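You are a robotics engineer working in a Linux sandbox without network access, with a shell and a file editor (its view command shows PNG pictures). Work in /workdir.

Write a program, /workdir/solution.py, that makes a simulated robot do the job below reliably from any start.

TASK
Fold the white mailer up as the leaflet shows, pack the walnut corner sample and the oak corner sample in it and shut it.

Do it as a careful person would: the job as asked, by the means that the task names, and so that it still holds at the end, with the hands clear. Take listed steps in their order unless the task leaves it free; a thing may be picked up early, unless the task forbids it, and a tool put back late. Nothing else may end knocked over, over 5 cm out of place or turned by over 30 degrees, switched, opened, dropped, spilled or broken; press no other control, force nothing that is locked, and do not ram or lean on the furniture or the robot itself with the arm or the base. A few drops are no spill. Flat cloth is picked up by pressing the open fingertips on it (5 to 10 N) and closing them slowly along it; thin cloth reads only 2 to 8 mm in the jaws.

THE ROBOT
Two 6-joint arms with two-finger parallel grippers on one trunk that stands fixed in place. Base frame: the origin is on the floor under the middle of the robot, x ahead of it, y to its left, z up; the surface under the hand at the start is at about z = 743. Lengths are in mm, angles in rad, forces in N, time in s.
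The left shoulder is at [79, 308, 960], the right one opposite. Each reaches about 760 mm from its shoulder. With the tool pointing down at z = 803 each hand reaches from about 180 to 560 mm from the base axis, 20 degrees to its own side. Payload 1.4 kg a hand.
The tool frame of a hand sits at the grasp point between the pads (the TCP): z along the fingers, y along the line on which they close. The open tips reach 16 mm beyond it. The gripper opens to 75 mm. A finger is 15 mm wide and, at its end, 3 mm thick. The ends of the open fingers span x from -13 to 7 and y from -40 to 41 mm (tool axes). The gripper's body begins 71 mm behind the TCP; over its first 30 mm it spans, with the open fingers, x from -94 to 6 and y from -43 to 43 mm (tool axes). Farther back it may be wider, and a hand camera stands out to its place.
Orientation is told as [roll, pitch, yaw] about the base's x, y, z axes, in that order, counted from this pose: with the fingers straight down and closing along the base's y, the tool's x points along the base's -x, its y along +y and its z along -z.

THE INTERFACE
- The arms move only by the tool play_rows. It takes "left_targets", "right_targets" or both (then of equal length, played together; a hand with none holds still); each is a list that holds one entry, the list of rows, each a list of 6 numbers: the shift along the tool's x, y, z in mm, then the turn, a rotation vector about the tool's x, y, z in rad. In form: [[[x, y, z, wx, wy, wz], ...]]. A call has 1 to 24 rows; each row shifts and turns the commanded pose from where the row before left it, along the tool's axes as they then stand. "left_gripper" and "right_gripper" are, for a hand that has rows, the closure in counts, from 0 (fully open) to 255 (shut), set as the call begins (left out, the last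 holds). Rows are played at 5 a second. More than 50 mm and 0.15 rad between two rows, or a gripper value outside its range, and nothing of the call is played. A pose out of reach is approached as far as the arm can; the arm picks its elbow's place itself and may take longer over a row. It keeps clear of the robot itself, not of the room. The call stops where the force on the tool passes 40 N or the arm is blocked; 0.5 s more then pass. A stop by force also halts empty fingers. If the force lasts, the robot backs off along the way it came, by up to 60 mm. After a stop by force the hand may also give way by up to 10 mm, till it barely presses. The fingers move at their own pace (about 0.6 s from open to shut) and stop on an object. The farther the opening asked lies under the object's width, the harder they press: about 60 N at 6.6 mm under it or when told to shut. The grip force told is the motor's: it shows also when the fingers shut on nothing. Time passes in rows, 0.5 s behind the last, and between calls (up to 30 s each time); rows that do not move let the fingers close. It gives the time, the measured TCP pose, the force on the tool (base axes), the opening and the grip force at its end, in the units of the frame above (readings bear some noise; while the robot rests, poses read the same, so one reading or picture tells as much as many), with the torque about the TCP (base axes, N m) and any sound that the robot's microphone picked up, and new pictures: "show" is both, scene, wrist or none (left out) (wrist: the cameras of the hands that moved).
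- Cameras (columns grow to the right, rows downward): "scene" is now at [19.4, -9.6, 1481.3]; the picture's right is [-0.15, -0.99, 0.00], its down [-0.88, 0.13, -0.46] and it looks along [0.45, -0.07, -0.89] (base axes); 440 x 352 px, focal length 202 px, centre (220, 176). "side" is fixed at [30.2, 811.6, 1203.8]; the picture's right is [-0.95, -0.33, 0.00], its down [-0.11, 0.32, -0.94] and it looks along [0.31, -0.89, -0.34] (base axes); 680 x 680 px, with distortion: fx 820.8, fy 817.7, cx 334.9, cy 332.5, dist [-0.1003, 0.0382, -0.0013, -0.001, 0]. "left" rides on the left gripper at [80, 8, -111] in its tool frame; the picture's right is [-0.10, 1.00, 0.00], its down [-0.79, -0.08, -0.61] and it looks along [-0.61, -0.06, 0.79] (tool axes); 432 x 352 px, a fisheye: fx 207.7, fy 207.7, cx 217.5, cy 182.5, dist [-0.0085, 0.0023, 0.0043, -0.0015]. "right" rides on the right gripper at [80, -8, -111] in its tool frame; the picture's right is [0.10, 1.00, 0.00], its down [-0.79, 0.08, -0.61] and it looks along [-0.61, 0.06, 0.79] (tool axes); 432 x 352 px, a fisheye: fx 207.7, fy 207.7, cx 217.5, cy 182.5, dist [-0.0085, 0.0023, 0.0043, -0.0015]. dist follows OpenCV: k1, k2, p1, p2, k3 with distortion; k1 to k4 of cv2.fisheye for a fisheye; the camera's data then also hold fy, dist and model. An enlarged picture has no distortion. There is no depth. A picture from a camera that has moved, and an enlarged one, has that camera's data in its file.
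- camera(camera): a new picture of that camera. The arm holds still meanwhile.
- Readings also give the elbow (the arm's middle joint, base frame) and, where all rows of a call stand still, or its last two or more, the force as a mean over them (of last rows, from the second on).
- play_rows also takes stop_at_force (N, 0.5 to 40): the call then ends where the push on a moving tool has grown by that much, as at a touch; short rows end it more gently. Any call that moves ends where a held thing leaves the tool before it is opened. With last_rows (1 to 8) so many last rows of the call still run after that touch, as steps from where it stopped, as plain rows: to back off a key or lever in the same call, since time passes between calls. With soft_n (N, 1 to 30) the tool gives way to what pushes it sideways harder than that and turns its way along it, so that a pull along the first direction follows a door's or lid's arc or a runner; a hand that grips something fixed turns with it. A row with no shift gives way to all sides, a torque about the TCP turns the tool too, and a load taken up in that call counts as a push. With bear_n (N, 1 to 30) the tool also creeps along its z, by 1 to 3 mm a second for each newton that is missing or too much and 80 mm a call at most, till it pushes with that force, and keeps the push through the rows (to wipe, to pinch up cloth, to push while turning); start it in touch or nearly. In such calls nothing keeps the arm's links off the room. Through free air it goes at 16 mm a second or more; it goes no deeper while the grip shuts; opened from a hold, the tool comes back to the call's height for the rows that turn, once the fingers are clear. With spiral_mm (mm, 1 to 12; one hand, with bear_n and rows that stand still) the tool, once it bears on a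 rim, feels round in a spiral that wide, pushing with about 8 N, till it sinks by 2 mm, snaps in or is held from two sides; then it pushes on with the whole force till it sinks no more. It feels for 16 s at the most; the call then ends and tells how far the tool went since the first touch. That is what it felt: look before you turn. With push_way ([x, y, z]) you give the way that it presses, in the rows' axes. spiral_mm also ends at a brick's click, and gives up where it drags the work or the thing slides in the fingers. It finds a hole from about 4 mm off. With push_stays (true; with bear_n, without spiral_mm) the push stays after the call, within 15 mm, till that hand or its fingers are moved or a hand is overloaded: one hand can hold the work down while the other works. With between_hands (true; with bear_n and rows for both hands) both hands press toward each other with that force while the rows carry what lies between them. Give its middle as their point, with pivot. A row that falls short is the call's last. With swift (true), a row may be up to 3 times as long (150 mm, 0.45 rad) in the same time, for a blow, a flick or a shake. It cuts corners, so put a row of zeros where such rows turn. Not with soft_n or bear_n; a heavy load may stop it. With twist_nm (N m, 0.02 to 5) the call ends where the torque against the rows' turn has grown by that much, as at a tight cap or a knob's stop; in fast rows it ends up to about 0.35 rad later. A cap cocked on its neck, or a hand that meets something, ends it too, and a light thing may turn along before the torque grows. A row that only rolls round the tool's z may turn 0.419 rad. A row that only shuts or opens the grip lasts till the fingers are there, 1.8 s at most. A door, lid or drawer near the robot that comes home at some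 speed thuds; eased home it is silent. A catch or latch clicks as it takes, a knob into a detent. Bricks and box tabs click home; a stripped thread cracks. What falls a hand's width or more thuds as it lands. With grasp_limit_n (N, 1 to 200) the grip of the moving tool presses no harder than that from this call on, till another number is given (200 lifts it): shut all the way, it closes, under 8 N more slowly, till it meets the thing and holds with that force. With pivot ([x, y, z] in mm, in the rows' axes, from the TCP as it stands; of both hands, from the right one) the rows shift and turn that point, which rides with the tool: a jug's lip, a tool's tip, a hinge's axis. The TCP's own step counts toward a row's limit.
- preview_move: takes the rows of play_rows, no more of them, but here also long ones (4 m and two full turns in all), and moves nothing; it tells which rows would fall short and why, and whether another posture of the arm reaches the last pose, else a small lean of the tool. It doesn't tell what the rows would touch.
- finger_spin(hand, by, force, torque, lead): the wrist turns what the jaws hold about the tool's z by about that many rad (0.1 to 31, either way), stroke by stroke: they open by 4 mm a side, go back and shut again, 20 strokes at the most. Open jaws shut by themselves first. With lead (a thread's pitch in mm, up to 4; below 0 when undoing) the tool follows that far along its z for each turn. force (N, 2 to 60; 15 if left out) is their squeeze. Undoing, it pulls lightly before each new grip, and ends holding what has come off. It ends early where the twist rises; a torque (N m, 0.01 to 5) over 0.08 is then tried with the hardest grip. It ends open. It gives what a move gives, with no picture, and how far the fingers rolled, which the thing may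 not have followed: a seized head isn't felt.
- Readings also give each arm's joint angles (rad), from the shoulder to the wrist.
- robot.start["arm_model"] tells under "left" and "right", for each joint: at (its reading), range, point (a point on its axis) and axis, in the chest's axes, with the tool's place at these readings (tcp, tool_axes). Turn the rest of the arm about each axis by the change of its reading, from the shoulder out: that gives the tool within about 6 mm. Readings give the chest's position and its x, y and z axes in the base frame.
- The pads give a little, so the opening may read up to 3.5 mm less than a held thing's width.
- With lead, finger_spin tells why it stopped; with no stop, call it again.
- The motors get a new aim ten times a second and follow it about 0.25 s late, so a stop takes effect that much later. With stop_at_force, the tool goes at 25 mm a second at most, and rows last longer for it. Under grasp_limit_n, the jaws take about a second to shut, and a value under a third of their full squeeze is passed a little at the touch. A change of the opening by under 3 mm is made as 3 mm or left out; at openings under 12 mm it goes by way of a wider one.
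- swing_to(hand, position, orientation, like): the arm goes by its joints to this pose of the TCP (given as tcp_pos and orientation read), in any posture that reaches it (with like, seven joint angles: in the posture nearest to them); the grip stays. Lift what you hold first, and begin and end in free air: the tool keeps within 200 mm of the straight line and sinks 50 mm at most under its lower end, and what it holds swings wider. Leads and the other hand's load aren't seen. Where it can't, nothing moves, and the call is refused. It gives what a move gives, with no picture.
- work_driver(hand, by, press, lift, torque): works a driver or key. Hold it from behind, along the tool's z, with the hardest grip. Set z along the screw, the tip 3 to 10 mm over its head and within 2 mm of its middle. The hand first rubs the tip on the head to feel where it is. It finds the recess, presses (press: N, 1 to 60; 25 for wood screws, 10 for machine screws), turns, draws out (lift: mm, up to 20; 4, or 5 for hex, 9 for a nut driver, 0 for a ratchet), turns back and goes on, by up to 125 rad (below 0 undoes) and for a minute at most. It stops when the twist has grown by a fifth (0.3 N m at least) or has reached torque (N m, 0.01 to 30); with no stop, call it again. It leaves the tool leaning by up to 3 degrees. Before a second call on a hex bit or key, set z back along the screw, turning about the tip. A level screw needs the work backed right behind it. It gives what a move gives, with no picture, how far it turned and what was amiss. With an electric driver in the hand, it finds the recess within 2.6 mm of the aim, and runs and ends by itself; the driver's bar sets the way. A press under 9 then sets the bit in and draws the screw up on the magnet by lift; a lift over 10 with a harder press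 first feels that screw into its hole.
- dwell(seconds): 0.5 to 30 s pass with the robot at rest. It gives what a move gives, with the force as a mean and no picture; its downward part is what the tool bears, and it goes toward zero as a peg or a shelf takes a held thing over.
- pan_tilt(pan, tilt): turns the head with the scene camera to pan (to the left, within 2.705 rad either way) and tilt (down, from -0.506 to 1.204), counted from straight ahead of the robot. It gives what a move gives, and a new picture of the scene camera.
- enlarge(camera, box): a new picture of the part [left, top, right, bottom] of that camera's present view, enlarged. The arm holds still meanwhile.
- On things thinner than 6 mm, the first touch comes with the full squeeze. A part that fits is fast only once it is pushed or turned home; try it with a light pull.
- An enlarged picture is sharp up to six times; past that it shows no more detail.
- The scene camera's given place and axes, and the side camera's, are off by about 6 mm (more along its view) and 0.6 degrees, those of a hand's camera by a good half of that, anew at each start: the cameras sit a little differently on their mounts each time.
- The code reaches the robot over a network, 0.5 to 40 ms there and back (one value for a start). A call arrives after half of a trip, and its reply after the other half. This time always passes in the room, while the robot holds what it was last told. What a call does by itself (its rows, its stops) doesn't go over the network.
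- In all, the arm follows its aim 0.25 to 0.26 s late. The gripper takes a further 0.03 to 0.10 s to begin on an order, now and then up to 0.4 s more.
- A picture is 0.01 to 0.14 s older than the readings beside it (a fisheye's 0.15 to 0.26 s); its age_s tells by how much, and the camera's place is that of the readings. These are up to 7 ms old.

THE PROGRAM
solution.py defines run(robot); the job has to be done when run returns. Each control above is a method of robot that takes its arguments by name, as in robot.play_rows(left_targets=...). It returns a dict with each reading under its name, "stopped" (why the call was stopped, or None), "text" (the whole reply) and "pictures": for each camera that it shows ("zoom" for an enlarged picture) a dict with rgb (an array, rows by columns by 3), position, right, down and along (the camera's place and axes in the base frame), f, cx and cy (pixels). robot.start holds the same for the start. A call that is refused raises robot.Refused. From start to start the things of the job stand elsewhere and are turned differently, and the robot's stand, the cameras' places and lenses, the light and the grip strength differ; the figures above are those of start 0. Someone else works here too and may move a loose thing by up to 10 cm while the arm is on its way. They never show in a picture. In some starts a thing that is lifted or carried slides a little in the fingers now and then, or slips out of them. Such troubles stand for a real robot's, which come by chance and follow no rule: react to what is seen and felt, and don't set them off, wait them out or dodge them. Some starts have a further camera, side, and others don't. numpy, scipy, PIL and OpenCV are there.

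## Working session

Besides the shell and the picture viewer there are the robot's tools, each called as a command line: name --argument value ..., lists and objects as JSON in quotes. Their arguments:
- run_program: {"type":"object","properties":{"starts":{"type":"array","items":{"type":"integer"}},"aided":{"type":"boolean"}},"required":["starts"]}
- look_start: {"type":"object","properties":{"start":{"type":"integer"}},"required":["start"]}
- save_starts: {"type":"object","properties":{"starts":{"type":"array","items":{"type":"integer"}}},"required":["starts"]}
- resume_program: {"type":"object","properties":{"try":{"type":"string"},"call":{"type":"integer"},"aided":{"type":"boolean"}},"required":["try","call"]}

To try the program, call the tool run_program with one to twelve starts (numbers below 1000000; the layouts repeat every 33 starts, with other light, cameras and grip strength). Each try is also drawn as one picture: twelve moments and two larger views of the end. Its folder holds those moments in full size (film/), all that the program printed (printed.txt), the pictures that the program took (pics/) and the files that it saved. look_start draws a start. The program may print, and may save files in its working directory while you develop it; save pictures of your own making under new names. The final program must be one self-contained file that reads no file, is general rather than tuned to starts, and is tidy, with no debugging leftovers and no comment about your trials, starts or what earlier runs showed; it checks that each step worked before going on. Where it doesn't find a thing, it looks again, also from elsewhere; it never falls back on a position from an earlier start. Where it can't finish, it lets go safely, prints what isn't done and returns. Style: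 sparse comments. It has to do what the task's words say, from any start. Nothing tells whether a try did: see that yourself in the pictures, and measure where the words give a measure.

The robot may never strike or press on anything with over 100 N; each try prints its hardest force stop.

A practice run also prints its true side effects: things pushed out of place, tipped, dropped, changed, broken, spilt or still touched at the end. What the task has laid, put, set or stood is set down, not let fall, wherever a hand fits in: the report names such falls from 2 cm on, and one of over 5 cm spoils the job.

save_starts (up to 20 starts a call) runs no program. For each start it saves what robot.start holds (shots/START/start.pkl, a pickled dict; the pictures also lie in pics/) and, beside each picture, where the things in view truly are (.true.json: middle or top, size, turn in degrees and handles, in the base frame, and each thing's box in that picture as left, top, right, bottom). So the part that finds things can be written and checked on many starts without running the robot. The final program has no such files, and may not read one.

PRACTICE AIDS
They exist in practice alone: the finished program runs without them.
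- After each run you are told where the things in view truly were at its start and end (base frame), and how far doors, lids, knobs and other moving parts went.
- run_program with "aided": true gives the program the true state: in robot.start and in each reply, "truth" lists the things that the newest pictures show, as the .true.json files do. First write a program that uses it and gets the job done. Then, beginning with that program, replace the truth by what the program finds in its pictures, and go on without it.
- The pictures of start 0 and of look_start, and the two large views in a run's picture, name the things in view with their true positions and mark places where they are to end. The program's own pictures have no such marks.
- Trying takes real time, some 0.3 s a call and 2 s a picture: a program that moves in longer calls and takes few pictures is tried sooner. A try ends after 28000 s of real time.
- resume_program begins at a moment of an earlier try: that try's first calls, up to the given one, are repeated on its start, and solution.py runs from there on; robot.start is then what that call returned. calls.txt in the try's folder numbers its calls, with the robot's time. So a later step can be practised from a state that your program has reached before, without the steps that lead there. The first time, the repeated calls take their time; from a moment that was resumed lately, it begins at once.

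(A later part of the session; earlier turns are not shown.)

```bash
cd /workdir && cat src/e_arm.py && cat dev.py
```

```text
STICTION = vec(5.5, 24, 15, 12, 14, 12) / 1000
BACKLASH = vec(2.9, 1.5, 0.7, 1.6, 2.1, 1.5) / 1000
SAG = vec(0, 0, 0, 3.5, 2, 0) / 1000
STIFFNESS = vec(80, 80, 80, 10, 10, 10) * 1000
# Spread of the base's shift and turn, the joints' zeros, the camera's shift and turn, and the fading shift (mm, mrad).
SPREAD = vec(15, 15, 15, 12, 12, 12, 10, 15, 15, 60, 60, 60, 3, 3, 3, 5, 5, 5, 4, 4, 5, 25)
UNDOING = np.array([(0.22, 0, 0), (0, -0.17, -0.044), (-0.05, 0, 0)])
TIP = vec(0, 0, 16)
NO_PUSH = np.zeros(3)
SLAB = (vec(-200, -470, 822), vec(160, 470, 895))


def slab_distance(points):
    return np.linalg.norm(np.maximum(0, np.maximum(SLAB[0] - points, points - SLAB[1])), axis=-1)


def gap(a, b):
    """Least distance between two sets of balls."""
    return (np.linalg.norm(a[:, None, :3] - b[None, :, :3], axis=2) - a[:, None, 3] - b[None, :, 3]).min()


def span(A, B):
    D = inverse(A) @ B
    return max(np.linalg.norm(apply(D, TIP) - TIP), 130 * np.linalg.norm(turn_vector(D[:3, :3])))


def divided(path, step):
    return [blend(A, B, t, TIP) for A, B in zip(path, path[1:])
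            for t in np.linspace(0, 1, 2 + int(span(A, B) / step))[1:]]


def fell_short(reply):
    return any(float(mm) > 1.5 or float(angle) > 0.08
               for mm, angle in re.findall(r'short by ([\d.]+) mm and ([\d.]+) rad', reply['text']))


def hand_skin(opening):
    """Points on the fingers and on the palm, in the tool's axes."""
    points = [(x, y, z) for x in np.linspace(-94, 8, 9) for y in np.linspace(-43, 43, 8) for z in (-69, -86)]
    for back in range(0, 81, 10):
        thick, wide = np.interp(back, (0, 30, 75), (2.3, 7.5, 28)), np.interp(back, (0, 55), (7, 57))
        points += [(x, s * (opening / 2 + y), 16 - back) for x in np.linspace(-wide, 6, 2 + back // 15)
                   for y in (0, thick) for s in (1, -1)]
    return np.array(points)


def arm_balls(hand, T, j, opening):
    """The hand without its fingertips and the forearm, as rows of x, y, z and radius."""
    wide = max(33., opening / 2 + 12)
    palm = [(x, y, -76, 12) for x in (-6, -44, -82) for y in (-wide, 0, wide)]
    balls = np.array(palm + [(-44, 0, -120, 34), (-44, 0, -166, 38), (40, 0, -115, 8), (87, 0, -115, 20)])
    _, joints, axes = chain(hand, j)
    arm = [joints[4] + 58 * axes[4]] + [joints[3] + t * (joints[2] - joints[3]) for t in np.linspace(0, 1, 6)]
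    return np.r_[np.c_[apply(T, balls[:, :3]), balls[:, 3]], np.c_[arm, [38] * 7]]


class Arm:
    """One arm: its readings, its calibration and the aim that it was last given."""

    def __init__(self, hand, reading):
        self.hand = hand
        self.errors = np.zeros(len(SPREAD))
        self.command = self.pose_in(reading)
        self.mount = None
        self.read(reading)
        self.aim, self.lead, self.push = self.joints.copy(), np.zeros(6), NO_PUSH
        self.point, self.way, self.friction = TIP, np.zeros(6), np.array([STICTION, STICTION])

    def pose_in(self, reading):
        R = Rotation.from_euler('xyz', reading[self.hand + '_orientation']).as_matrix() @ DOWN
        return frame(R, reading[self.hand + '_tcp_pos'])

    def read(self, reading):
        self.raw = self.pose_in(reading)
        self.joints = solve_joints(self.hand, self.raw)[0]
        self.opening = reading[self.hand + '_opening']
        self.force = vec(*reading[self.hand + '_force'])
        self.lag = solve_joints(self.hand, self.command)[0] - self.joints
        self.links = self.joints - BACKLASH * np.clip(1.5 * self.lag / STICTION, -1, 1)

    def base(self, errors):
        shoulder = vec(60, 300 * SIDE[self.hand], 960)
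        return nudge(frame(None, shoulder), errors[:6]) @ frame(None, -shoulder)

    def joint_errors(self, j, errors):
        """The joints' zeros, their sag, and a shift that undoes the zeros' effect but fades as the arm stretches."""
        T, points, axes = chain(self.hand, j)
        lever = np.sum(np.cross(apply(T, (-44, 0, -110)) - points, -EZ) * axes, 1)
        J = np.r_[np.cross(axes, T[:3, 3] - points).T, axes.T] + 1e-6 * np.eye(6)
        step = np.linalg.solve(J, np.r_[UNDOING @ errors[9:12] + errors[18:21], 0, 0, 0])
        step /= max(1, 1000 * np.abs(step).max() / max(40, 120 + errors[21]))
        return errors[6:12] / 1000 + SAG * np.tanh(lever / 15) + step

    def pose_at(self, j, errors=None):
        errors = self.errors if errors is None else errors
        return self.base(errors) @ forward(self.hand, j + self.joint_errors(j, errors))

    def joints_for(self, T):
        true, margin = solve_joints(self.hand, inverse(self.base(self.errors)) @ T)
        j = true
        for _ in range(8):
            j, last = true - self.joint_errors(np.maximum(j, LOW), self.errors), j
            if np.abs(j - last).max() < 0.002:
                break
        return j, min((j - LOW).min(), (HIGH - j).min(), margin + 0.12)

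    @property
    def pose(self):
        return self.pose_at(self.links)

    @property
    def goal(self):
        return self.pose_at(self.aim)

    @property
    def camera(self):
        return nudge(self.pose @ self.mount, self.errors[12:18])

    def balls(self, T, opening=None):
        base = self.base(self.errors)
        T = inverse(base) @ T
        balls = arm_balls(self.hand, T, solve_joints(self.hand, T)[0], self.opening if opening is None else opening)
        return np.c_[apply(base, balls[:, :3]), balls[:, 3]]

    def body_gap(self, j, opening=None):
        """The room that is left before the robot's guard stops the arm short of its body."""
        balls = arm_balls(self.hand, forward(self.hand, j), j, self.opening if opening is None else opening)
        return (slab_distance(balls[:, :3]) - balls[:, 3]).min() - 22

    def parts(self):
        """The arm as it stands, as sets of balls whose hulls cover it."""
        skin, balls = hand_skin(self.opening), self.balls(self.pose)
        hand = np.c_[apply(self.pose, skin), np.zeros(len(skin))]
        joints = np.c_[apply(self.base(self.errors), chain(self.hand, self.joints)[1]), [48] * 6]
        fingers = [hand[(skin[:, 2] > -68) & (s * skin[:, 1] >= 0)] for s in (1, -1)]
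        rod = np.c_[balls[[9, 12], :3], (8, 8)]
        return fingers + [hand[skin[:, 2] < -68], rod, balls[12:13], balls[9:11], balls[[10, 13]], balls[[10, 14]],
                          joints[1:3], joints[2:4]]

    def calibrate(self, views):
        """views: link angles with the camera pose that was seen there. Returns each view's miss in mm."""
        def misses(errors):
            out = []
            for j, camera in views:
                T = self.pose_at(j, errors)
                D = inverse(T) @ camera @ inverse(nudge(self.mount, errors[12:18]))
                out.append(np.r_[D[:3, 3], 200 * turn_vector(D[:3, :3])])
            return np.array(out)
        for loss in ('soft_l1', 'cauchy'):
            self.errors = least_squares(lambda e: np.r_[misses(e).ravel() / 0.7, e / SPREAD], self.errors,
                                        loss=loss, f_scale=3, x_scale=SPREAD, max_nfev=20).x
        return np.linalg.norm(misses(self.errors), axis=1)

    def commanded(self):
        """The pose to ask for so that the soft joints reach the aim and give the push."""
        T, points, axes = chain(self.hand, self.aim)
        give = np.cross(axes, apply(T, self.point) - points) / STIFFNESS[:, None]
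        for slant in (0, 0.05, 0.1, 0.15, 0.2):
            push = self.push + slant * max(0, -self.push[2]) * EX
            j = np.clip(self.aim + self.lead + give @ push, LOW + 0.005, HIGH - 0.005)
            if self.push[2] > -2 or self.body_gap(j) > -3:
                break
        return forward(self.hand, j)

    def sliding_lag(self, way):
        return np.where(way > 0, self.friction[0], -self.friction[1])

    def step_to(self, T, push):
        j = self.joints_for(T)[0]
        d = j - self.aim
        full = self.sliding_lag(d) + np.sign(d) * BACKLASH
        self.lead += (full - self.lead) * np.minimum(np.abs(d) / 0.003, 1)
        self.aim, self.push = j, push
        self.way = np.where(np.abs(d) > 0.003, np.sign(d), 0)
        return self.commanded()

    def learn_friction(self):
        for row, way in enumerate((1, -1)):
            seen = np.clip(way * self.lag, 0.2 * STICTION, 1.7 * STICTION)
            self.friction[row] += 0.4 * (seen - self.friction[row]) * (self.way == way)

    def trim(self):
        """Moves the few joints that bring the fingertip home best, and lets the others stick."""
        T, points, axes = chain(self.hand, self.joints)
        J = np.cross(axes, apply(T, TIP) - points).T
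        miss = apply(self.goal, TIP) - apply(self.pose, TIP)
        options = []
        for n in (1, 2, 3):
            for used in map(list, itertools.combinations(range(5), n)):
                d = np.zeros(6)
                d[used] = np.linalg.solve(J[:, used].T @ J[:, used] + 900 * np.eye(n), J[:, used].T @ miss)
                doubt = np.where(d * self.way > 0, 0.002, 0.003)[used] * np.linalg.norm(J[:, used], axis=0)
                skew = 60 * axes.T @ (self.links + d - self.aim)
                options.append((np.sum((J @ d - miss) ** 2) + np.sum(doubt ** 2) + np.sum(skew ** 2), d))
        d = min(options, key=lambda o: o[0])[1]
        lag = np.sign(d) * np.maximum(np.abs(self.sliding_lag(d)), np.minimum(np.sign(d) * self.lag, 2 * STICTION))
        self.lead, self.way = self.joints + d + lag - self.aim, np.sign(d)
        return self.commanded()


class Hands:
    """Moves both arms along paths of true tool poses."""

    def __init__(self, robot):
        self.robot = robot
        self.arms = {hand: Arm(hand, robot.start) for hand in SIDE}
        self.heard = ''
        self.carrying = False
        self.astray = set()
        self.table = 750.

    def clearance(self, hand, T, opening=None):
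        """How far (about mm) a pose is from the joints' limits, the robot's body and the board."""
        arm = self.arms[hand]
        (j, margin), balls = arm.joints_for(T), arm.balls(T, opening)
        return vec(200 * margin - 6, arm.body_gap(j, opening), (balls[:, 2] - balls[:, 3]).min() - self.table)

    def room(self, hand, T, opening=None):
        return self.clearance(hand, T, opening).min()

    def reachable(self, hand, T):
        """The pose itself, or the nearest one that the arm can take with its working point in the same place."""
        arm = self.arms[hand]
        if self.room(hand, T) > 2:
            return T

        def misses(j):
            P = arm.pose_at(j)
            D = inverse(T) @ P
            return np.r_[3 * (apply(D, arm.point) - arm.point), turn_vector(D[:3, :3]) * (30, 15, 30),
                         np.minimum(self.clearance(hand, P)[1:] - 4, 0)]
        low, high = LOW + 0.045, HIGH - 0.045
        fits = [least_squares(misses, np.clip(j, low + 0.01, high - 0.01), bounds=(low, high), max_nfev=25, ftol=1e-3)
                for j in (arm.joints_for(T)[0], arm.aim)]
        best = min(fits, key=lambda fit: fit.cost)
        RELAXED(self, hand, T, arm.pose_at(best.x))
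        if best.cost > 60 and not DRY:
            raise Trouble(f'a place is out of the {hand} hand\'s reach')
        return arm.pose_at(best.x)

    def take(self, reply):
        if 'left_tcp_pos' in reply:
            for arm in self.arms.values():
                arm.read(reply)
        self.heard += ' '.join(line for line in reply['text'].split('\n') if 'click' in line or 'thud' in line)
        return reply

    def within_row_limits(self, poses):
        fine = {hand: [self.arms[hand].command] for hand in poses}
        for group in zip(*poses.values()):
            starts = [fine[hand][-1] for hand in poses]
            steps = [inverse(A) @ B for A, B in zip(starts, group)]
            n = 1 + int(max(max(np.linalg.norm(D[:3, 3]) / 48, np.linalg.norm(turn_vector(D[:3, :3])) / 0.145)
                            for D in steps))
            for hand, A, B in zip(poses, starts, group):
                fine[hand] += [blend(A, B, (i + 1) / n, np.zeros(3)) for i in range(n)]
        return fine

    def send(self, poses, openings=None, **options):
        for hand, mm in (openings or {}).items():
            options[hand + '_gripper'] = int(np.clip(round(255 * (1 - mm / 75)), 0, 255))
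        while True:
            fine = self.within_row_limits(poses)
            for hand, path in fine.items():
                steps = [inverse(A) @ B for A, B in zip(path, path[1:25])]
                options[hand + '_targets'] = [[np.r_[D[:3, 3], turn_vector(D[:3, :3])].tolist() for D in steps]]
            reply = self.robot.play_rows(**options)
            stop, done = reply['stopped'] or '', len(steps)
            wanted = {hand: [arm.command] for hand, arm in self.arms.items()}
            for hand, arm in self.arms.items():
                arm.command = arm.pose_in(reply) if stop else fine[hand][done] if hand in fine else arm.command
            self.take(reply)
            # Card that only brushes both fingers counts as held, and its leaving ends the call.
            if 'left the tool' in stop and not self.carrying:
                done = min(done, max(1, int(re.search(r'row (\d+)', stop + ' row 1').group(1)) - 1))
                left = {hand: path[done:done + 1] + path[done:] for hand, path in fine.items()}
                poses = {hand: left.get(hand) or wanted[hand] * max(map(len, left.values())) for hand in SIDE}
            elif stop or fell_short(reply):
                for arm in self.arms.values():
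                    arm.aim, arm.lead, arm.push = arm.joints.copy(), np.zeros(6), NO_PUSH
                self.astray = set() if stop else self.astray | set(fine)
                raise Trouble('a move was cut short')
            else:
                poses = {hand: path[done + 1:] for hand, path in fine.items()}
                if not any(poses.values()):
                    return reply

    def renew_command(self, hand):
        """A row that fell short leaves the command unknown; a swing on the spot sets it anew."""
        arm = self.arms[hand]
        angles = Rotation.from_matrix(arm.command[:3, :3] @ DOWN).as_euler('xyz')
        try:
            self.take(self.robot.swing_to(hand=hand, position=arm.command[:3, 3].tolist(), orientation=angles.tolist()))
            self.astray.discard(hand)
        except self.robot.Refused as e:
            LOG('REFUSED', e)

    def move(self, paths, speed=60., pushes=None, openings=None, **options):
        """paths: for each hand a pose or equally many poses. pushes: the force to reach, at the end or at each pose."""
        pushes = pushes or {}
        paths = {h: [self.arms[h].goal] + (list(p) if np.ndim(p) == 3 else [p]) for h, p in paths.items()}
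        count = max([2] + [len(p) for p in paths.values()])
        for hand in {**(openings or {}), **pushes}:
            paths.setdefault(hand, [self.arms[hand].goal] * count)
        marks = []
        for k in range(count - 1):
            length = max(span(p[k], p[k + 1]) for p in paths.values())
            n = max(int(np.ceil(length / (speed / 5) - 0.01)), 3 if pushes and count == 2 else 1)
            marks += [(k, (i + 1) / n) for i in range(n)]
        poses = {}
        for hand, p in paths.items():
            arm = self.arms[hand]
            path = [self.reachable(hand, blend(p[k], p[k + 1], t, TIP)) for k, t in marks]
            push = np.asarray(pushes.get(hand, arm.push), float)
            push = np.r_[[arm.push], push] if push.ndim == 2 else np.linspace(arm.push, push, count)
            poses[hand] = [arm.step_to(T, (1 - t) * push[k] + t * push[k + 1]) for T, (k, t) in zip(path, marks)]
        return self.send(poses, openings, **options)

    def settle(self, *hands, within=1.5, tries=4):
        """In free air: brings the fingertips to their aim."""
        self.send({h: [self.arms[h].command] for h in hands})
        for _ in range(tries):
            for h in hands:
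                self.arms[h].learn_friction()
            hands = [h for h in hands if self.miss(h) > within]
            if not hands:
                break
            self.send({h: [self.arms[h].trim()] * 2 for h in hands})

    def miss(self, hand):
        arm = self.arms[hand]
        return np.linalg.norm(apply(arm.pose, TIP) - apply(arm.goal, TIP))

    def grip(self, openings, **options):
        return self.send({h: [self.arms[h].command] * 2 for h in openings}, openings, **options)

    def obstacles(self):
        return np.zeros((1, 3))

    def crowding(self, hand, poses, opening, things):
        """How much a path comes too near to the things, the other arm and the arm's own limits."""
        arm, other = self.arms[hand], self.arms[OTHER[hand]]
        skin, beside, total = hand_skin(opening), other.balls(other.goal), 0.
        for T in poses:
            balls = arm.balls(T, opening)
            body = np.r_[np.c_[apply(T, skin), np.zeros(len(skin))], balls[9:]]
            free = (things.query(body[:, :3], distance_upper_bound=60)[0] - body[:, 3]).min()
            total += max(0, 14 - free) ** 2 + max(0, 32 - gap(balls, beside)) ** 2 + 4 * max(0, 4 - self.room(hand, T, opening)) ** 2
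        return total

    def travel(self, hand, B, over=0., opening=None, speed=200.):
        """Through free air: up to the height `over`, across by the clearest of several detours, and down."""
        arm, things = self.arms[hand], cKDTree(self.obstacles())
        A, opening = arm.goal, arm.opening if opening is None else opening
        B = self.reachable(hand, B)
        A1, B1 = (self.reachable(hand, shifted(T, EZ * max(0., over - apply(T, TIP)[2]))) for T in (A, B))
        detours = itertools.product((0, -30, -70, 40), SIDE[hand] * vec(0, 60, 140), (0, 40, 100))
        options = []
        for detour in sorted(detours, key=np.linalg.norm):
            A2, B2 = shifted(A1, detour), shifted(B1, detour)
            ja, jb = arm.joints_for(A2)[0], arm.joints_for(B2)[0]
            across = []
            for t in np.linspace(0, 1, 7):
                T = arm.pose_at(ja + t * (jb - ja))
                straight = frame(T[:3, :3], (1 - t) * A2[:3, 3] + t * B2[:3, 3])
                across.append(straight if arm.joints_for(straight)[1] > 0 else T)
            for path in ([A1, *across[1:-1], B1], [A1, *across, B1]):
                cost = self.crowding(hand, divided(path, 18), min(opening, arm.opening), things)
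                options.append((cost + 0.3 * np.linalg.norm(detour), path))
            if min(cost for cost, _ in options) < 0.3 * np.linalg.norm(detour) + 10:
                break
        cost, path = min(options, key=lambda o: o[0])
        if cost > 150: LOG('CROWDED', hand, cost, [f.name for f in traceback.extract_stack()[-4:-1]])
        if span(A, A1) > 1:
            self.move({hand: A1}, speed / 2)
        narrower = {hand: opening} if opening < arm.opening - 3 else None
        self.move({hand: path[1:]}, speed, openings=narrower, grasp_limit_n=200)
        if opening > arm.opening + 3:
            self.grip({hand: opening})
        if span(B1, B) > 1:
            self.move({hand: B}, speed / 2)


import pickle, traceback
np.set_printoptions(suppress=True,precision=1,linewidth=200)
_LOGF=open('log.txt','w')
def LOG(*a):
    print(f'[{Spy.n}]',*[round(float(x),2) if isinstance(x,(float,np.floating)) else x for x in a],file=_LOGF,flush=True)
class Spy:
    n=0; truth={}; shots=[]
    def __init__(s,robot): s._r=robot; s.start=robot.start; s.Refused=robot.Refused; s.note(robot.start)
    def note(s,r):
        for t in r.get('truth') or []: Spy.truth[t['name'].replace('white mailer ','')]=dict(t,n=Spy.n)
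    def __getattr__(s,k):
        f=getattr(s._r,k)
        def g(**a):
            Spy.n+=1; r=f(**a); s.note(r)
            if r.get('stopped'): LOG('STOPPED',r['stopped'][:70],r['left_force'],r['right_force'])
            if k=='play_rows':
                for l in r['text'].split('\n'):
                    if not l.startswith(('time','left_','right_','chest','head','stops so far','stopped in','left joints','right joints')) and l.strip(): LOG('TEXT',l[:220])
            return r
        return g
def CHECK(b,name):
    d={k:v for k,v in b.__dict__.items() if k!='robot'}
    pickle.dump((Spy.n,d),open(f'ck_{name}.pkl','wb')); LOG('CHECKPOINT',name)
def RESUME(robot,cls,path):
    n,d=pickle.load(open('/workdir/runs/'+path,'rb')); b=cls.__new__(cls); b.__dict__.update(d); b.robot=robot; Spy.n=n; b.plan=Plan()
    for k,v in dict(astray=set(),samples=[],fixtures=np.zeros((1,3)),whites={},middle_y=0).items(): b.__dict__.setdefault(k,v)
    for h,a in list(b.arms.items()):
        x=Arm.__new__(Arm); x.__dict__.update(a); b.arms[h]=x
    return b
def CHECK(b,name):
    d={k:v for k,v in b.__dict__.items() if k not in('robot','plan')}; d['scene']={**b.scene,'rgb':np.zeros((352,440,0))}; d['arms']={h:a.__dict__ for h,a in b.arms.items()}
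    pickle.dump((Spy.n,d),open(f'ck_{name}.pkl','wb'))
    if isinstance(name,str): LOG('CHECKPOINT',name)
def SNAP(b,label,cam='side',at=(20,0,50),half=210):
    from PIL import Image, ImageDraw
    n0=Spy.n
    if cam=='side':
        if not hasattr(b,'side'): b.side=b.robot.start['pictures'].get('side')
        c=b.side
        if c is None: cam='scene'
    if cam=='side':
        d=apply(b.box,at)-c['position']; z=d@c['along']; u=c['cx']+c['f']*(d@c['right'])/z; v=c['cy']+c['f']*(d@c['down'])/z; r=half*c['f']/z
        u=np.clip(u,r,680-r); v=np.clip(v,.8*r,680-.8*r)
        p=b.robot.enlarge(camera='side',box=[int(u-r),int(v-.8*r),int(u+r),int(v+.8*r)])['pictures']['zoom']
    elif cam=='scene': p=b.close_up(apply(b.box,np.array(at)+np.array([[-.7,-1,0],[.7,1,0]])*half*.8),0)
    elif half<100:
        pic=b.robot.camera(camera=cam)['pictures'][cam] if not hasattr(b,'w'+cam) else getattr(b,'w'+cam); setattr(b,'w'+cam,pic)
        u,v=to_pixels(pic,apply(inverse(b.arms[cam].mount),b.arms[cam].point)); r=half*1.4; u=np.clip(u,r,432-r); v=np.clip(v,.8*r,352-.8*r)
        p=b.robot.enlarge(camera=cam,box=[int(u-r),int(v-.8*r),int(u+r),int(v+.8*r)])['pictures']['zoom']
    else: p=b.robot.camera(camera=cam)['pictures'][cam]
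    im=Image.fromarray(p['rgb']).resize((480,384),Image.LANCZOS); ImageDraw.Draw(im).text((3,3),f'{Spy.n} {label}',fill=(255,255,0),font_size=16,stroke_width=1,stroke_fill=(0,0,0))
    im.save(f'snap_{Spy.n:04d}.jpg',quality=88); CHECK(b,Spy.n)
    T={k:t for k,t in Spy.truth.items() if t['n']>n0}
    short=lambda k:k.replace('left ','L').replace('right ','R').replace(' wall','').replace('wall ','').replace('front ear','fe').replace('back ear','be').replace('lid wing','wing').replace(' flap','')
    m=T.get('white mailer')
    LOG('SNAP',label) if label[0].isdigit() else LOG('SNAP',label,*([m['centre'],m['yaw']+90,'tilt',m['tilt']] if m else []),' '.join(f"{short(k)}={t['now']:.0f}" for k,t in sorted(T.items()) if 'now' in t and abs(t['now'])>.5))
def TIPS(b,h): a=b.arms[h]; I=inverse(b.box); return apply(I@a.pose,TIP),apply(I@a.goal,TIP),I[:3,:3]@a.force
def ANG(b,at=(0,0,20)):
    n0=Spy.n; b.close_up(apply(b.box,np.array(at)+np.array([[-.7,-1,0],[.7,1,0]])*60),0)
    T={k:t for k,t in Spy.truth.items() if t['n']>n0}
    short=lambda k:k.replace('left ','L').replace('right ','R').replace(' wall','').replace('wall ','').replace('front ear','fe').replace('back ear','be').replace('lid wing','wing').replace(' flap','')
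    m=T.get('white mailer')
    return (f"({m['centre'][0]:.0f},{m['centre'][1]:.0f},{m['yaw']+90:.0f}) t{m['tilt']} " if m else '')+' '.join(f"{short(k)}={t['now']:.0f}" for k,t in sorted(T.items()) if 'now' in t and abs(t['now'])>.5)
NAMES={'front wall':'front','back wall':'back','lid':'lid','tuck flap':'tuck'}
for _s in SIDE: NAMES.update({f'{_s} {a}':f'{_s} {c}' for a,c in [('front ear','front ear'),('back ear','back ear'),('outer wall','outer'),('wall top','top'),('inner wall','inner'),('lid wing','wing')]})
def TRUE(b,at=(0,0,20)):
    s=ANG(b,at)
    for k,t in Spy.truth.items():
        if k in NAMES: b.angles[NAMES[k]]=t['now']
    return s
DRY=False
```

```bash
cd /workdir && cat src/b_cam.py src/c_box.py src/d_see.py src/f_cell.py
```

```text
def camera_frame(pic):
    R = np.array([pic['right'], pic['down'], pic['along']], float).T
    u, _, vt = np.linalg.svd(R)
    return frame(u @ vt, pic['position'])


def to_pixels(pic, P):
    """Points in the camera's axes to array coordinates (column, row)."""
    P = np.asarray(P, float)
    if pic.get('model') == 'fisheye':
        r = np.maximum(np.hypot(P[..., 0], P[..., 1]), 1e-9)
        t = np.minimum(np.arctan2(r, P[..., 2]), 1.6)
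        k = pic['dist']
        scale = t * (1 + k[0] * t ** 2 + k[1] * t ** 4 + k[2] * t ** 6 + k[3] * t ** 8) / r
    else:
        scale = 1 / np.maximum(P[..., 2], 1.)
    f = vec(pic['f'], pic.get('fy') or pic['f'])
    return P[..., :2] * scale[..., None] * f + vec(pic['cx'], pic['cy']) - 0.5


def to_rays(pic, uv):
    f = vec(pic['f'], pic.get('fy') or pic['f'])
    xy = (np.asarray(uv, float) + 0.5 - vec(pic['cx'], pic['cy'])) / f
    r = np.maximum(np.linalg.norm(xy, axis=-1, keepdims=True), 1e-9)
    t = np.arctan(r)
    if pic.get('model') == 'fisheye':
        k, t = pic['dist'], r
        for _ in range(5):
            t = r / (1 + k[0] * t ** 2 + k[1] * t ** 4 + k[2] * t ** 6 + k[3] * t ** 8)
    return np.concatenate([xy / r * np.sin(t), np.cos(t)], -1)


def sample(image, uv):
    uv = np.asarray(uv, np.float32)
    flat = uv.reshape(-1, 2)
    padded = np.zeros((-(-len(flat) // 1024) * 1024 or 1024, 2), np.float32)
    padded[:len(flat)] = flat
    out = cv2.remap(image, padded.reshape(-1, 1024, 2), None, cv2.INTER_LINEAR, borderMode=cv2.BORDER_REPLICATE)
    return out.reshape((-1,) + image.shape[2:])[:len(flat)].reshape(uv.shape[:-1] + image.shape[2:])


# The mailer's cutting pattern (mm): x runs from the front wall to the lid, y to the left.
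HALF = 1.5
WALL_X, WALL_Y, HEIGHT = 66.5, 108.2, 63.
EAR_Y, TOP_Y, INNER_Y, END_Y = 105., 171.4, 178.1, 240.
LID_X, TUCK_X, END_X, WING_Y = 129.5, 259., 315., 97.


def both_sides(points):
    return points + [(x, -y) for x, y in points[::-1]]


def cutting_pattern():
    """name: (parent, point on the crease, axis of the fold, outline)."""
    panels = {
        'base': (None, (0, 0), EX, both_sides([(-WALL_X, WALL_Y), (WALL_X, WALL_Y)])),
        'front': ('base', (-WALL_X, 0), EY,
                  both_sides([(-119.3, 3.5), (-123, 9), (-129.7, 11), (-129.7, 105.5), (-WALL_X, 105.5)])),
        'back': ('base', (WALL_X, 0), -EY, both_sides([(WALL_X, 105.5), (LID_X, 105.5)])),
        'lid': ('back', (LID_X, 0), -EY, both_sides([(LID_X, 97.8), (TUCK_X, 97.8)])),
        'tuck': ('lid', (TUCK_X, 0), -EY,
                 both_sides([(TUCK_X, 92.6), (293, 92.6), (304, 89.7), (312, 81.5), (END_X, 70)]))}
    for name, s in SIDE.items():
        def add(key, parent, y, outline):
            points = [(a, s * b) for a, b in outline]
            panels[f'{name} {key}'] = (parent, (0, s * y), s * EX, points[::s])
        ear = [(70, EAR_Y), (70, 164.3), (73.7, 168), (112, 168), (125, 142.7), (127.3, EAR_Y)]
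        add('front ear', 'front', EAR_Y, [(-x, y) for x, y in ear[::-1]])
        add('back ear', 'back', EAR_Y, ear)
        add('outer', 'base', WALL_Y, [(-68, WALL_Y), (-68, TOP_Y), (68, TOP_Y), (68, WALL_Y)])
        add('top', f'{name} outer', TOP_Y, [(-63.6, TOP_Y), (-63.6, INNER_Y), (63.6, INNER_Y), (63.6, TOP_Y)])
        add('inner', f'{name} top', INNER_Y,
            [(-63.5, INNER_Y), (-61, END_Y), (-48, END_Y), (-46, 242.7), (-24, 242.7), (-22, END_Y),
             (22, END_Y), (24, 242.7), (46, 242.7), (48, END_Y), (61, END_Y), (63.5, INNER_Y)])
        add('wing', 'lid', WING_Y, [(132, WING_Y), (133.3, 106), (138, 115.2), (146, 124.7), (160, 136),
                                    (186, 151.3), (233, 151.3), (252, WING_Y)])
    return {k: (parent, vec(*point, 0), axis, np.array([(x, y, 0.) for x, y in outline]))
            for k, (parent, point, axis, outline) in panels.items()}


PANELS = cutting_pattern()


def inside(outline, xy):
    hit = np.zeros(len(xy), bool)
    for a, b in zip(outline, np.roll(outline, -1, 0)):
        if a[1] != b[1]:
            crossing = a[0] + (xy[:, 1] - a[1]) * (b[0] - a[0]) / (b[1] - a[1])
            hit ^= ((a[1] > xy[:, 1]) != (b[1] > xy[:, 1])) & (xy[:, 0] < crossing)
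    return hit


def edge_samples(step=6.):
    """Points along all panel edges: panel, point, outward normal, and whether the flat blank ends there."""
    names, points, normals = [], [], []
    for name, (_, _, _, outline) in PANELS.items():
        for a, b in zip(outline, np.roll(outline, -1, 0)):
            n = int(np.linalg.norm(b - a) / step) if np.linalg.norm(b - a) > 9 else 0
            for t in (np.arange(n) + 0.5) / max(n, 1):
                names.append(name)
                points.append(a + t * (b - a))
                normals.append(np.cross(EZ, unit(b - a)))
    points, normals = np.array(points), np.array(normals)
    covered = np.any([inside(p[3], points + 6 * normals) for p in PANELS.values()], 0)
    return np.array(names), points, normals, ~covered


EDGE_PANEL, EDGE_POINT, EDGE_NORMAL, EDGE_IS_RIM = edge_samples()
RIM, RIM_NORMAL = EDGE_POINT[EDGE_IS_RIM] + HALF * EZ, EDGE_NORMAL[EDGE_IS_RIM]


def face_samples(name, step=6.):
    outline = PANELS[name][3]
    grid = np.array([(x, y, 0) for x in np.arange(-130, END_X, step) for y in np.arange(-END_Y, END_Y, step)])
    return np.r_[grid[inside(outline, grid)], EDGE_POINT[EDGE_PANEL == name], outline]


FACES = {name: face_samples(name) for name in PANELS}


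def panel_frames(pose, angles):
    frames = {None: pose}
    for name, (parent, point, axis, _) in PANELS.items():
        frames[name] = frames[parent] @ about(point, axis, angles.get(name, 0.))
    return frames


def flat_pose(x, y, z, heading):
    return frame(turn(EZ * rad(heading)), (x, y, z))


def heading_of(T):
    return deg(np.arctan2(T[1, 0], T[0, 0]))


WHITE = 200.
SAMPLE_BLOCKS = np.array([list(itertools.product((-40, x), (-40, y), (0, z)))
                          for x, y, z in ((40, -25, 20), (-25, 40, 20), (40, -15, 12), (-15, 40, 12))], float)
SAMPLE_OUTLINE = np.array([(x, y, 0.) for x, y in ((-40, -40), (40, -40), (40, -15), (-15, -15), (-15, 40), (-40, 40))])


def white_of(rgb):
    rgb = cv2.GaussianBlur(rgb, (0, 0), 1.5)
    low = rgb.min(-1)
    return np.median(rgb[low >= np.percentile(low, 94)], 0)


def excess(rgb, a, b):
    return (rgb[..., a] - rgb[..., b]) / (rgb[..., a] + rgb[..., b] + 10)


def greenness(rgb):
    return np.minimum(excess(rgb, 1, 0), 3 * excess(rgb, 1, 2))


def woodness(rgb):
    return np.minimum(excess(rgb, 0, 2), 0.1 + 2 * excess(rgb, 0, 1))


def in_picture(pic, uv, margin=3):
    h, w = pic['rgb'].shape[:2]
    ok = (uv[..., 0] > margin) & (uv[..., 0] < w - 1 - margin) & (uv[..., 1] > margin) & (uv[..., 1] < h - 1 - margin)
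    if pic.get('model') == 'fisheye':
        ok &= np.hypot(uv[..., 0] - w / 2, uv[..., 1] - h / 2) < 0.5 * w - margin
    return ok


class Plan:
    """A grid on the level; rows follow x and columns y."""

    def __init__(self, middle=(550, 0), half=(550, 950), step=5.):
        self.low, self.step = vec(*middle[:2]) - half, step
        self.shape = tuple(int(2 * h / step) for h in half)
        self.places = self.low + step * np.stack(np.indices(self.shape), -1)

    def laid(self, image, pic, camera, z):
        """An image that belongs to a picture, laid onto the level plane at z."""
        uv = to_pixels(pic, apply(inverse(camera), np.dstack([self.places, np.full(self.shape, z)])))
        return sample(image.astype(np.float32), uv) * in_picture(pic, uv, 0)

    def filled(self, outlines):
        mask = np.zeros(self.shape, np.uint8)
        for outline in outlines:
            cv2.fillPoly(mask, [np.round(16 * (outline[:, :2] - self.low) / self.step)[:, ::-1].astype(np.int32)], 1, shift=4)
        return mask

    def distance(self, mask):
        """From the mask's border; below 0 within it."""
        out, within = (cv2.distanceTransform(np.uint8(m), cv2.DIST_L2, 5) for m in (mask == 0, mask != 0))
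        return np.clip(out - within, -400, 400) * self.step

    def read(self, field, points):
        return sample(field, ((points[..., :2] - self.low) / self.step)[..., ::-1])

    def match(self, evidence, outlines, border, turn_step, z, count=1):
        """The poses at which the outlines cover evidence above 0 and are bordered by evidence below 0."""
        middle = np.concatenate(outlines).mean(0)
        radius = np.linalg.norm(np.concatenate(outlines) - middle, axis=1).max()
        patch = Plan((0, 0), [self.step * (int((radius + border) / self.step) + 0.5)] * 2, self.step)
        turns, scores = [turn(EZ * rad(a)) for a in range(0, 360, turn_step)], []
        for R in turns:
            depth = patch.distance(patch.filled([(outline - middle) @ R.T for outline in outlines]))
            ring = (depth > 0) & (depth <= border)
            template = (depth < 0) / np.sum(depth < 0) - ring / ring.sum()
            scores.append(cv2.matchTemplate(np.float32(evidence), np.float32(template / 2), cv2.TM_CCORR))
        best, which, found = np.max(scores, 0), np.argmax(scores, 0), []
        for _ in range(count):
            i, k = np.unravel_index(best.argmax(), best.shape)
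            R = turns[which[i, k]]
            found.append((frame(R, vec(*(self.places[i, k] - patch.low), z) - R @ middle), best[i, k]))
            cv2.circle(best, (int(k), int(i)), int(0.7 * radius / self.step), -1, -1)
        return found


def match_blank(pic, camera, z):
    plan, green = Plan(), greenness(pic['rgb']) > 0.09
    evidence = plan.laid(1. * (~green & (pic['rgb'].min(-1) > 0.6 * WHITE)) - green, pic, camera, z)
    return plan.match(evidence, [panel[3] for panel in PANELS.values()], 20, 3, z)[0]


def wood_evidence(rgb):
    """1 for wood, -1 for mat or card, and near 0 for the robot's dark parts."""
    rgb = cv2.GaussianBlur(rgb, (0, 0), 0.7)
    wood = np.clip((woodness(rgb) - 0.12) / 0.05, -1, 1)
    return np.where((rgb.max(-1) < 0.3 * WHITE) & (greenness(rgb) < 0.07), np.maximum(wood, -0.2), wood)


def climb(score, x, steps, rounds=4):
    x, best = np.array(x, float), score(x)
    for scale in 0.5 ** np.arange(rounds):
        for _ in range(12):
            before = best
            for step in np.r_[steps, -steps] * scale:
                value = score(x + step)
                if value > best:
                    x, best = x + step, value
            if best == before:
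                break
    return x


def fit_sample(pic, camera, pose):
    """Refines a sample's pose by its outline; also gives the share of it that looks like wood."""
    evidence, view = wood_evidence(pic['rgb']), inverse(camera) @ pose

    def covered(x):
        mask = np.zeros(evidence.shape, np.uint8)
        for uv in to_pixels(pic, apply(view @ flat_pose(x[0], x[1], 0, x[2]), SAMPLE_BLOCKS)):
            cv2.fillConvexPoly(mask, cv2.convexHull(np.round(16 * uv).astype(np.int32)), 1, shift=4)
        return evidence[mask > 0]
    x = climb(lambda x: covered(x).sum(), np.zeros(3), np.diag([4., 4., 6.]))
    return pose @ flat_pose(x[0], x[1], 0, x[2]), np.sum(covered(x) > 0) / (len(covered(x)) + 20)


def peak(scores, offsets):
    """Sub-step place and height of each row's maximum."""
    rows = np.arange(len(scores))
    k = np.clip(scores.argmax(1), 1, scores.shape[1] - 2)
    a, b, c = scores[rows, k - 1], scores[rows, k], scores[rows, k + 1]
    fine = np.clip((c - a) / np.maximum(2 * (2 * b - a - c), 1e-6), -1, 1)
    return offsets[k] + fine * (offsets[1] - offsets[0]), b


def image_normals(pic, view, points, normals, tangents):
    uv = to_pixels(pic, apply(view, points))
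    along = to_pixels(pic, apply(view, points + tangents)) - uv
    n = np.c_[-along[:, 1], along[:, 0]] / (np.linalg.norm(along, axis=1, keepdims=True) + 1e-9)
    return uv, n * np.sign(np.sum(n * (to_pixels(pic, apply(view, points + normals)) - uv), 1))[:, None]


def rim_matches(pic, view, reach):
    """Where the flat blank's rim shows as a step from white to green; view takes it into the camera's axes."""
    red = cv2.GaussianBlur(pic['rgb'][..., 0], (0, 0), 0.6)
    green = cv2.GaussianBlur(greenness(pic['rgb']), (0, 0), 0.8)
    uv, n = image_normals(pic, view, RIM, RIM_NORMAL, np.cross(EZ, RIM_NORMAL))
    offsets = np.arange(-reach, reach + 0.1, 0.5)
    n1 = n[:, None]
    q = uv[:, None] + offsets[None, :, None] * n1
    bright = sample(red, q - n1)
    step = (bright - sample(red, q + n1)) * in_picture(pic, q)
    step *= (sample(green, q + 4 * n1) > 0.09) & (sample(green, q - 4 * n1) < 0.07)
    at, height = peak(step, offsets)
    ok = (height > max(12, 0.4 * np.percentile(height, 85))) & (apply(view, RIM)[:, 2] > 20)
    return RIM[ok], (uv + at[:, None] * n)[ok], n[ok]


def nudge(T, x):
    return T @ frame(turn(x[3:] / 1000), x[:3])


def fit_rim(pics, view, reaches):
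    """Refines the blank's pose in the axes of one camera; also gives the number of rim points that fit."""
    good = 0
    for reach in reaches:
        found = [(pic, *rim_matches(pic, view, reach)) for pic in pics]

        def misses(x):
            V = inverse(nudge(inverse(view), x))
            return np.concatenate([np.sum((to_pixels(pic, apply(V, P)) - uv) * n, 1) for pic, P, uv, n in found])
        if sum(len(f[1]) for f in found) < 30:
            return view, 0
        x = least_squares(lambda x: np.r_[misses(x), x[:3] / 40, x[3:] / 200], np.zeros(6),
                          loss='cauchy', f_scale=reach / 5, max_nfev=20).x
        good = int((np.abs(misses(x)) < 0.8).sum())
        view = inverse(nudge(inverse(view), x))
    return view, good


ROUND = np.array([unit(vec(*v)) for v in itertools.product((-1, 0, 1), repeat=3) if any(v)])
SAMPLE_TOP = np.array([(x, y, 20.) for x in range(-40, 41, 8) for y in range(-40, 41, 8) if min(x, y) < -15])


def rectangle(low, high):
    return np.array([(low[0], low[1], 0), (high[0], low[1], 0), (high[0], high[1], 0), (low[0], high[1], 0)], float)


def apart(a, b):
    return np.linalg.norm(apply(a, SAMPLE_OUTLINE) - apply(b, SAMPLE_OUTLINE), axis=1).max()


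class Bench(Hands):
    """The arms together with what the cameras have found."""

    def __init__(self, robot):
        super().__init__(robot)
        self.scene = robot.start['pictures']['scene']
        self.head_error = np.eye(4)
        self.whites = {}
        self.box = None
        self.angles = {name: 0. for name in PANELS if name != 'base'}
        self.plan = Plan()
        self.off_board = self.off_stand = self.off_fence = None
        self.fixtures = np.zeros((1, 3))
        self.samples = []
        self.middle_y = 0.

    @property
    def head(self):
        return camera_frame(self.scene) @ self.head_error

    def balanced(self, camera, pic):
        white = self.whites.setdefault(camera, white_of(pic['rgb']))
        return {**pic, 'rgb': np.float32(pic['rgb'] * (WHITE / white))}

    def overview(self):
        self.scene = self.balanced('scene', self.robot.camera(camera='scene')['pictures']['scene'])
        return self.scene

    def close_up(self, points, margin=8):
        uv = to_pixels(self.scene, apply(inverse(self.head), points))
        h, w = self.scene['rgb'].shape[:2]
        middle = (uv.min(0) + uv.max(0)) / 2
        size = vec(w, h) * np.clip(((np.ptp(uv, axis=0) + 2 * margin) / (w, h)).max(), 1 / 6, 1)
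        corner = np.clip(middle - size / 2, 0, vec(w, h) - size)
        reply = self.robot.enlarge(camera='scene', box=[int(round(v)) for v in (*corner, *(corner + size))])
        return self.balanced('scene', reply['pictures']['zoom'])

    def hand_view(self, hand):
        arm = self.arms[hand]
        pic = self.send({hand: [arm.command] * 3}, show='wrist')['pictures'][hand]
        if arm.mount is None:
            arm.mount = inverse(arm.raw) @ camera_frame(pic)
        return self.balanced(hand, pic)

    def hidden(self, pic, margin=8):
        """What the robot covers in a picture of the head camera."""
        mask, view = np.zeros(pic['rgb'].shape[:2], np.uint8), inverse(self.head)
        slab = np.array(list(itertools.product((0, SLAB[1][0]), (SLAB[0][1], SLAB[1][1]), (SLAB[1][2],), (0,))))
        for part in [slab] + [part for arm in self.arms.values() for part in arm.parts()]:
            points = apply(view, part[:, :3])[:, None] + (part[:, 3] + margin)[:, None, None] * ROUND
            cv2.fillConvexPoly(mask, cv2.convexHull(np.int32(np.round(to_pixels(pic, points.reshape(-1, 3))))), 1)
        return mask > 0

    def rest_pose(self, hand):
        s, off = SIDE[hand], self.middle_y * SIDE[hand]
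        return frame(tool_axes(25 * s, 12, 180 + 25 * s), (np.interp(off, (-80, 120), (260, 235)), s * np.interp(off, (-80, 120), (385, 530)), 985))

    def rest(self, *hands):
        for hand in hands or SIDE:
            if span(self.arms[hand].goal, self.rest_pose(hand)) > 5:
                self.arms[hand].point = TIP
                self.travel(hand, self.rest_pose(hand))

    def obstacles(self):
        things = [self.fixtures] + [apply(pose, SAMPLE_TOP) for pose in self.samples]
        if self.box is not None:
            frames = panel_frames(self.box, self.angles)
            things += [apply(frames[name], FACES[name]) for name in PANELS]
        return np.concatenate(things)

    def turn_head(self, pan):
        self.take(self.robot.pan_tilt(pan=pan, tilt=1.05))
        self.robot.dwell(seconds=0.5)

    def find_blank(self):
        """Finds the flat blank with the head camera; this also levels that camera and gives the board's height."""
        for pan in (0., 0.3, -0.3):
            self.turn_head(pan)
            pose, share = match_blank(self.overview(), self.head, self.table)
            if share < 0.5:
                continue
            view, good = fit_rim([self.close_up(apply(pose, RIM))], inverse(self.head) @ pose, (16, 10, 5, 3))
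            if good < 120:
                continue
            pose = self.head @ view
            parts = (RIM[:, 0] > 125, (RIM[:, 0] < 125) & (RIM[:, 1] > 0), (RIM[:, 0] < 125) & (RIM[:, 1] < 0))
            view, good = fit_rim([self.close_up(apply(pose, RIM[part]), 4) for part in parts], view, (5, 3, 3))
            pose = self.head @ view
            self.box = flat_pose(*pose[:3, 3], heading_of(pose))
            self.head_error = inverse(camera_frame(self.scene)) @ self.box @ inverse(view)
            self.table = self.box[2, 3] - HALF
            LOG('blank', self.box[:3, 3], heading_of(self.box), share, good)
            return
        raise Trouble('the flat mailer was not found')

    def blank_cover(self, pose):
        return self.plan.filled([apply(pose, panel[3]) for panel in PANELS.values()])

    def survey(self):
        """Finds the board, and the leaflet's stand that leans back on it."""
        plan, pic, blank = self.plan, self.scene, self.blank_cover(self.box)
        seen = plan.laid(~self.hidden(pic, 15), pic, self.head, self.table) > 0.9
        green = seen & (plan.laid(greenness(cv2.GaussianBlur(pic['rgb'], (0, 0), 1)), pic, self.head, self.table) > 0.09)
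        green = cv2.morphologyEx(np.uint8(green), cv2.MORPH_OPEN, np.ones((5, 5)))
        labels = cv2.connectedComponents(cv2.dilate(green | blank, np.ones((7, 7))))[1]
        board = (labels == np.median(labels[blank > 0])) & (green > 0)
        rim = plan.places[board & (plan.distance(board) > -6) & (plan.distance(~seen | blank) > 15)]
        turns = [turn(EZ * rad(a))[:2, :2] for a in range(-45, 45)]
        R = max(turns, key=lambda R: sum(np.sum(np.bincount(np.int32(v / 7 + 300)) ** 2) for v in (rim @ R).T))
        places = plan.places[board] @ R
        half = np.ptp(places, axis=0) / 2
        pose = flat_pose(*R @ (places.min(0) + half), self.table, heading_of(R))
        self.off_board = plan.distance(plan.filled([apply(pose, rectangle(-half, half))]))
        rest = seen & (green == 0) & (self.off_board < -15) & (plan.distance(blank) > 15)
        rest &= plan.laid(woodness(pic['rgb']), pic, self.head, self.table) < 0.12
        stand = plan.places[cv2.morphologyEx(np.uint8(rest), cv2.MORPH_OPEN, cv2.getStructuringElement(cv2.MORPH_ELLIPSE, (11, 11))) > 0]
        fence = [(half[0] + 40, y, z) for y in np.arange(-half[1], half[1], 15) for z in range(0, 400, 15)]
        fence += [(half[0] - 175 + x, s * (half[1] + 70), z) for x in range(5, 175, 15) for z in range(0, 2 * x, 15) for s in (1, -1)]
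        self.off_fence = plan.distance(plan.filled([apply(pose, rectangle((half[0] - 175, s * (half[1] + 70)), (900, s * 1500))) for s in (1, -1)]))
        outlines = []
        if len(stand):
            stand = apply(inverse(pose), np.c_[stand, np.full(len(stand), self.table)])
            ends = np.r_[stand[:, 1], np.sign(stand[:, 1].mean()) * half[1]]
            low, high = (np.percentile(stand[:, 0], 0.5) - 3, ends.min()), (half[0], ends.max())
            fence += [(low[0] + z / 2, y, z) for y in np.arange(high[1], low[1], -10) for z in range(0, 280, 10)]
            outlines = [apply(pose, rectangle(low, high))]
        self.off_stand, self.fixtures = plan.distance(plan.filled(outlines)), apply(pose, fence)

    def find_samples(self):
        """Finds both samples with the head camera, and with the hands' cameras where the arms hide them."""
        found = []
        for hand, shift in ((None, 0), ('right', 0), ('left', 0), ('right', 100), ('left', 100), (None, 0)):
            if shift:
                self.travel(hand, shifted(self.rest_pose(hand), (shift, -shift * SIDE[hand], -30)))
            pic = self.hand_view(hand) if hand else self.overview()
            camera = self.arms[hand].camera if hand else self.head
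            evidence = self.plan.laid(wood_evidence(pic['rgb']), pic, camera, self.table + 12)
            evidence[self.off_board > 0] = -0.5
            for pose, score in self.plan.match(evidence, [SAMPLE_OUTLINE], 15, 15, self.table, 3):
                if score > 0.35 and len(found) < 2 and all(apart(pose, other) > 40 for other in found):
                    pose = self.sample_near(pic if hand else self.close_up(apply(pose, 1.8 * SAMPLE_OUTLINE)), camera, pose, 20)
                    if pose is not None and all(apart(pose, other) > 40 for other in found):
                        found.append(pose)
            self.samples = found
            if len(found) == 2:
                return
        raise Trouble('a sample was not found')

    def sample_near(self, pic, camera, pose, radius):
        plan, z = Plan(apply(pose, SAMPLE_OUTLINE.mean(0)), (radius + 72, radius + 72), 3.), pose[2, 3]
        evidence = plan.laid(wood_evidence(pic['rgb']), pic, camera, z + 12)
        pose, score = plan.match(evidence, [SAMPLE_OUTLINE], 12, 10, z)[0]
        pose[2, 3] = self.ground(pose)
        pose, share = fit_sample(pic, camera, pose)
        LOG('sample', pose[:3, 3], heading_of(pose), score, share)
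        return pose if score > 0.5 and share > 0.65 else None

    def ground(self, sample_pose):
        frames, middle = panel_frames(self.box, self.angles), apply(inverse(self.box), sample_pose[None, :3, 3])
        on_card = any(frames[name][2, 2] > 0.99 and inside(panel[3], middle)[0] for name, panel in PANELS.items())
        return self.table + 2 * HALF * on_card

    def calibration_poses(self, hand):
        s = SIDE[hand]
        middle = apply(self.box, (40, 0, 0))
        middle[0] = np.clip(middle[0], 350, 430)
        way = deg(np.arctan2(middle[1] - 300 * s, middle[0] - 60))
        for dx, dy, z, roll, lean, toward in (
                (0, 120, 130, 0, 0, 0), (20, 140, 70, 85, 25, 90), (40, 40, 90, 70, 30, -90),
                (0, -60, 70, 60, 35, 180), (60, -20, 130, 0, 25, 180), (-40, -40, 70, 0, 0, 0),
                (-50, 20, 80, -60, 30, -90), (20, 0, 110, -85, 35, 150), (-20, 110, 70, -70, 10, 0),
                (50, 90, 80, -10, 30, 110)):
            T = frame(tool_axes(way + s * roll, lean, way + s * toward), middle + vec(dx, s * dy, z))
            nearer = (shifted(T, d * unit(vec(330, 200 * s, T[2, 3]) - T[:3, 3])) for d in range(0, 200, 10))
            yield from itertools.islice((P for P in nearer if self.room(hand, P, 0) > 8), 1)

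    def calibrate(self, hand):
        arm, views = self.arms[hand], []
        for T in list(self.calibration_poses(hand)):
            self.travel(hand, T, opening=0)
            pic = self.hand_view(hand)
            view, good = fit_rim([pic], inverse(arm.camera) @ self.box, (30, 25, 15, 8, 4, 3)[2 * bool(views):])
            if good > 60:
                views.append((arm.links, self.box @ inverse(view)))
                if len(views) in (1, 3):
                    arm.calibrate(views)
        misses = arm.calibrate(views) if views else np.zeros(0)
        LOG('cal', hand, misses, arm.errors)
        self.rest(hand)
        return (misses < 3).sum() >= 6
```

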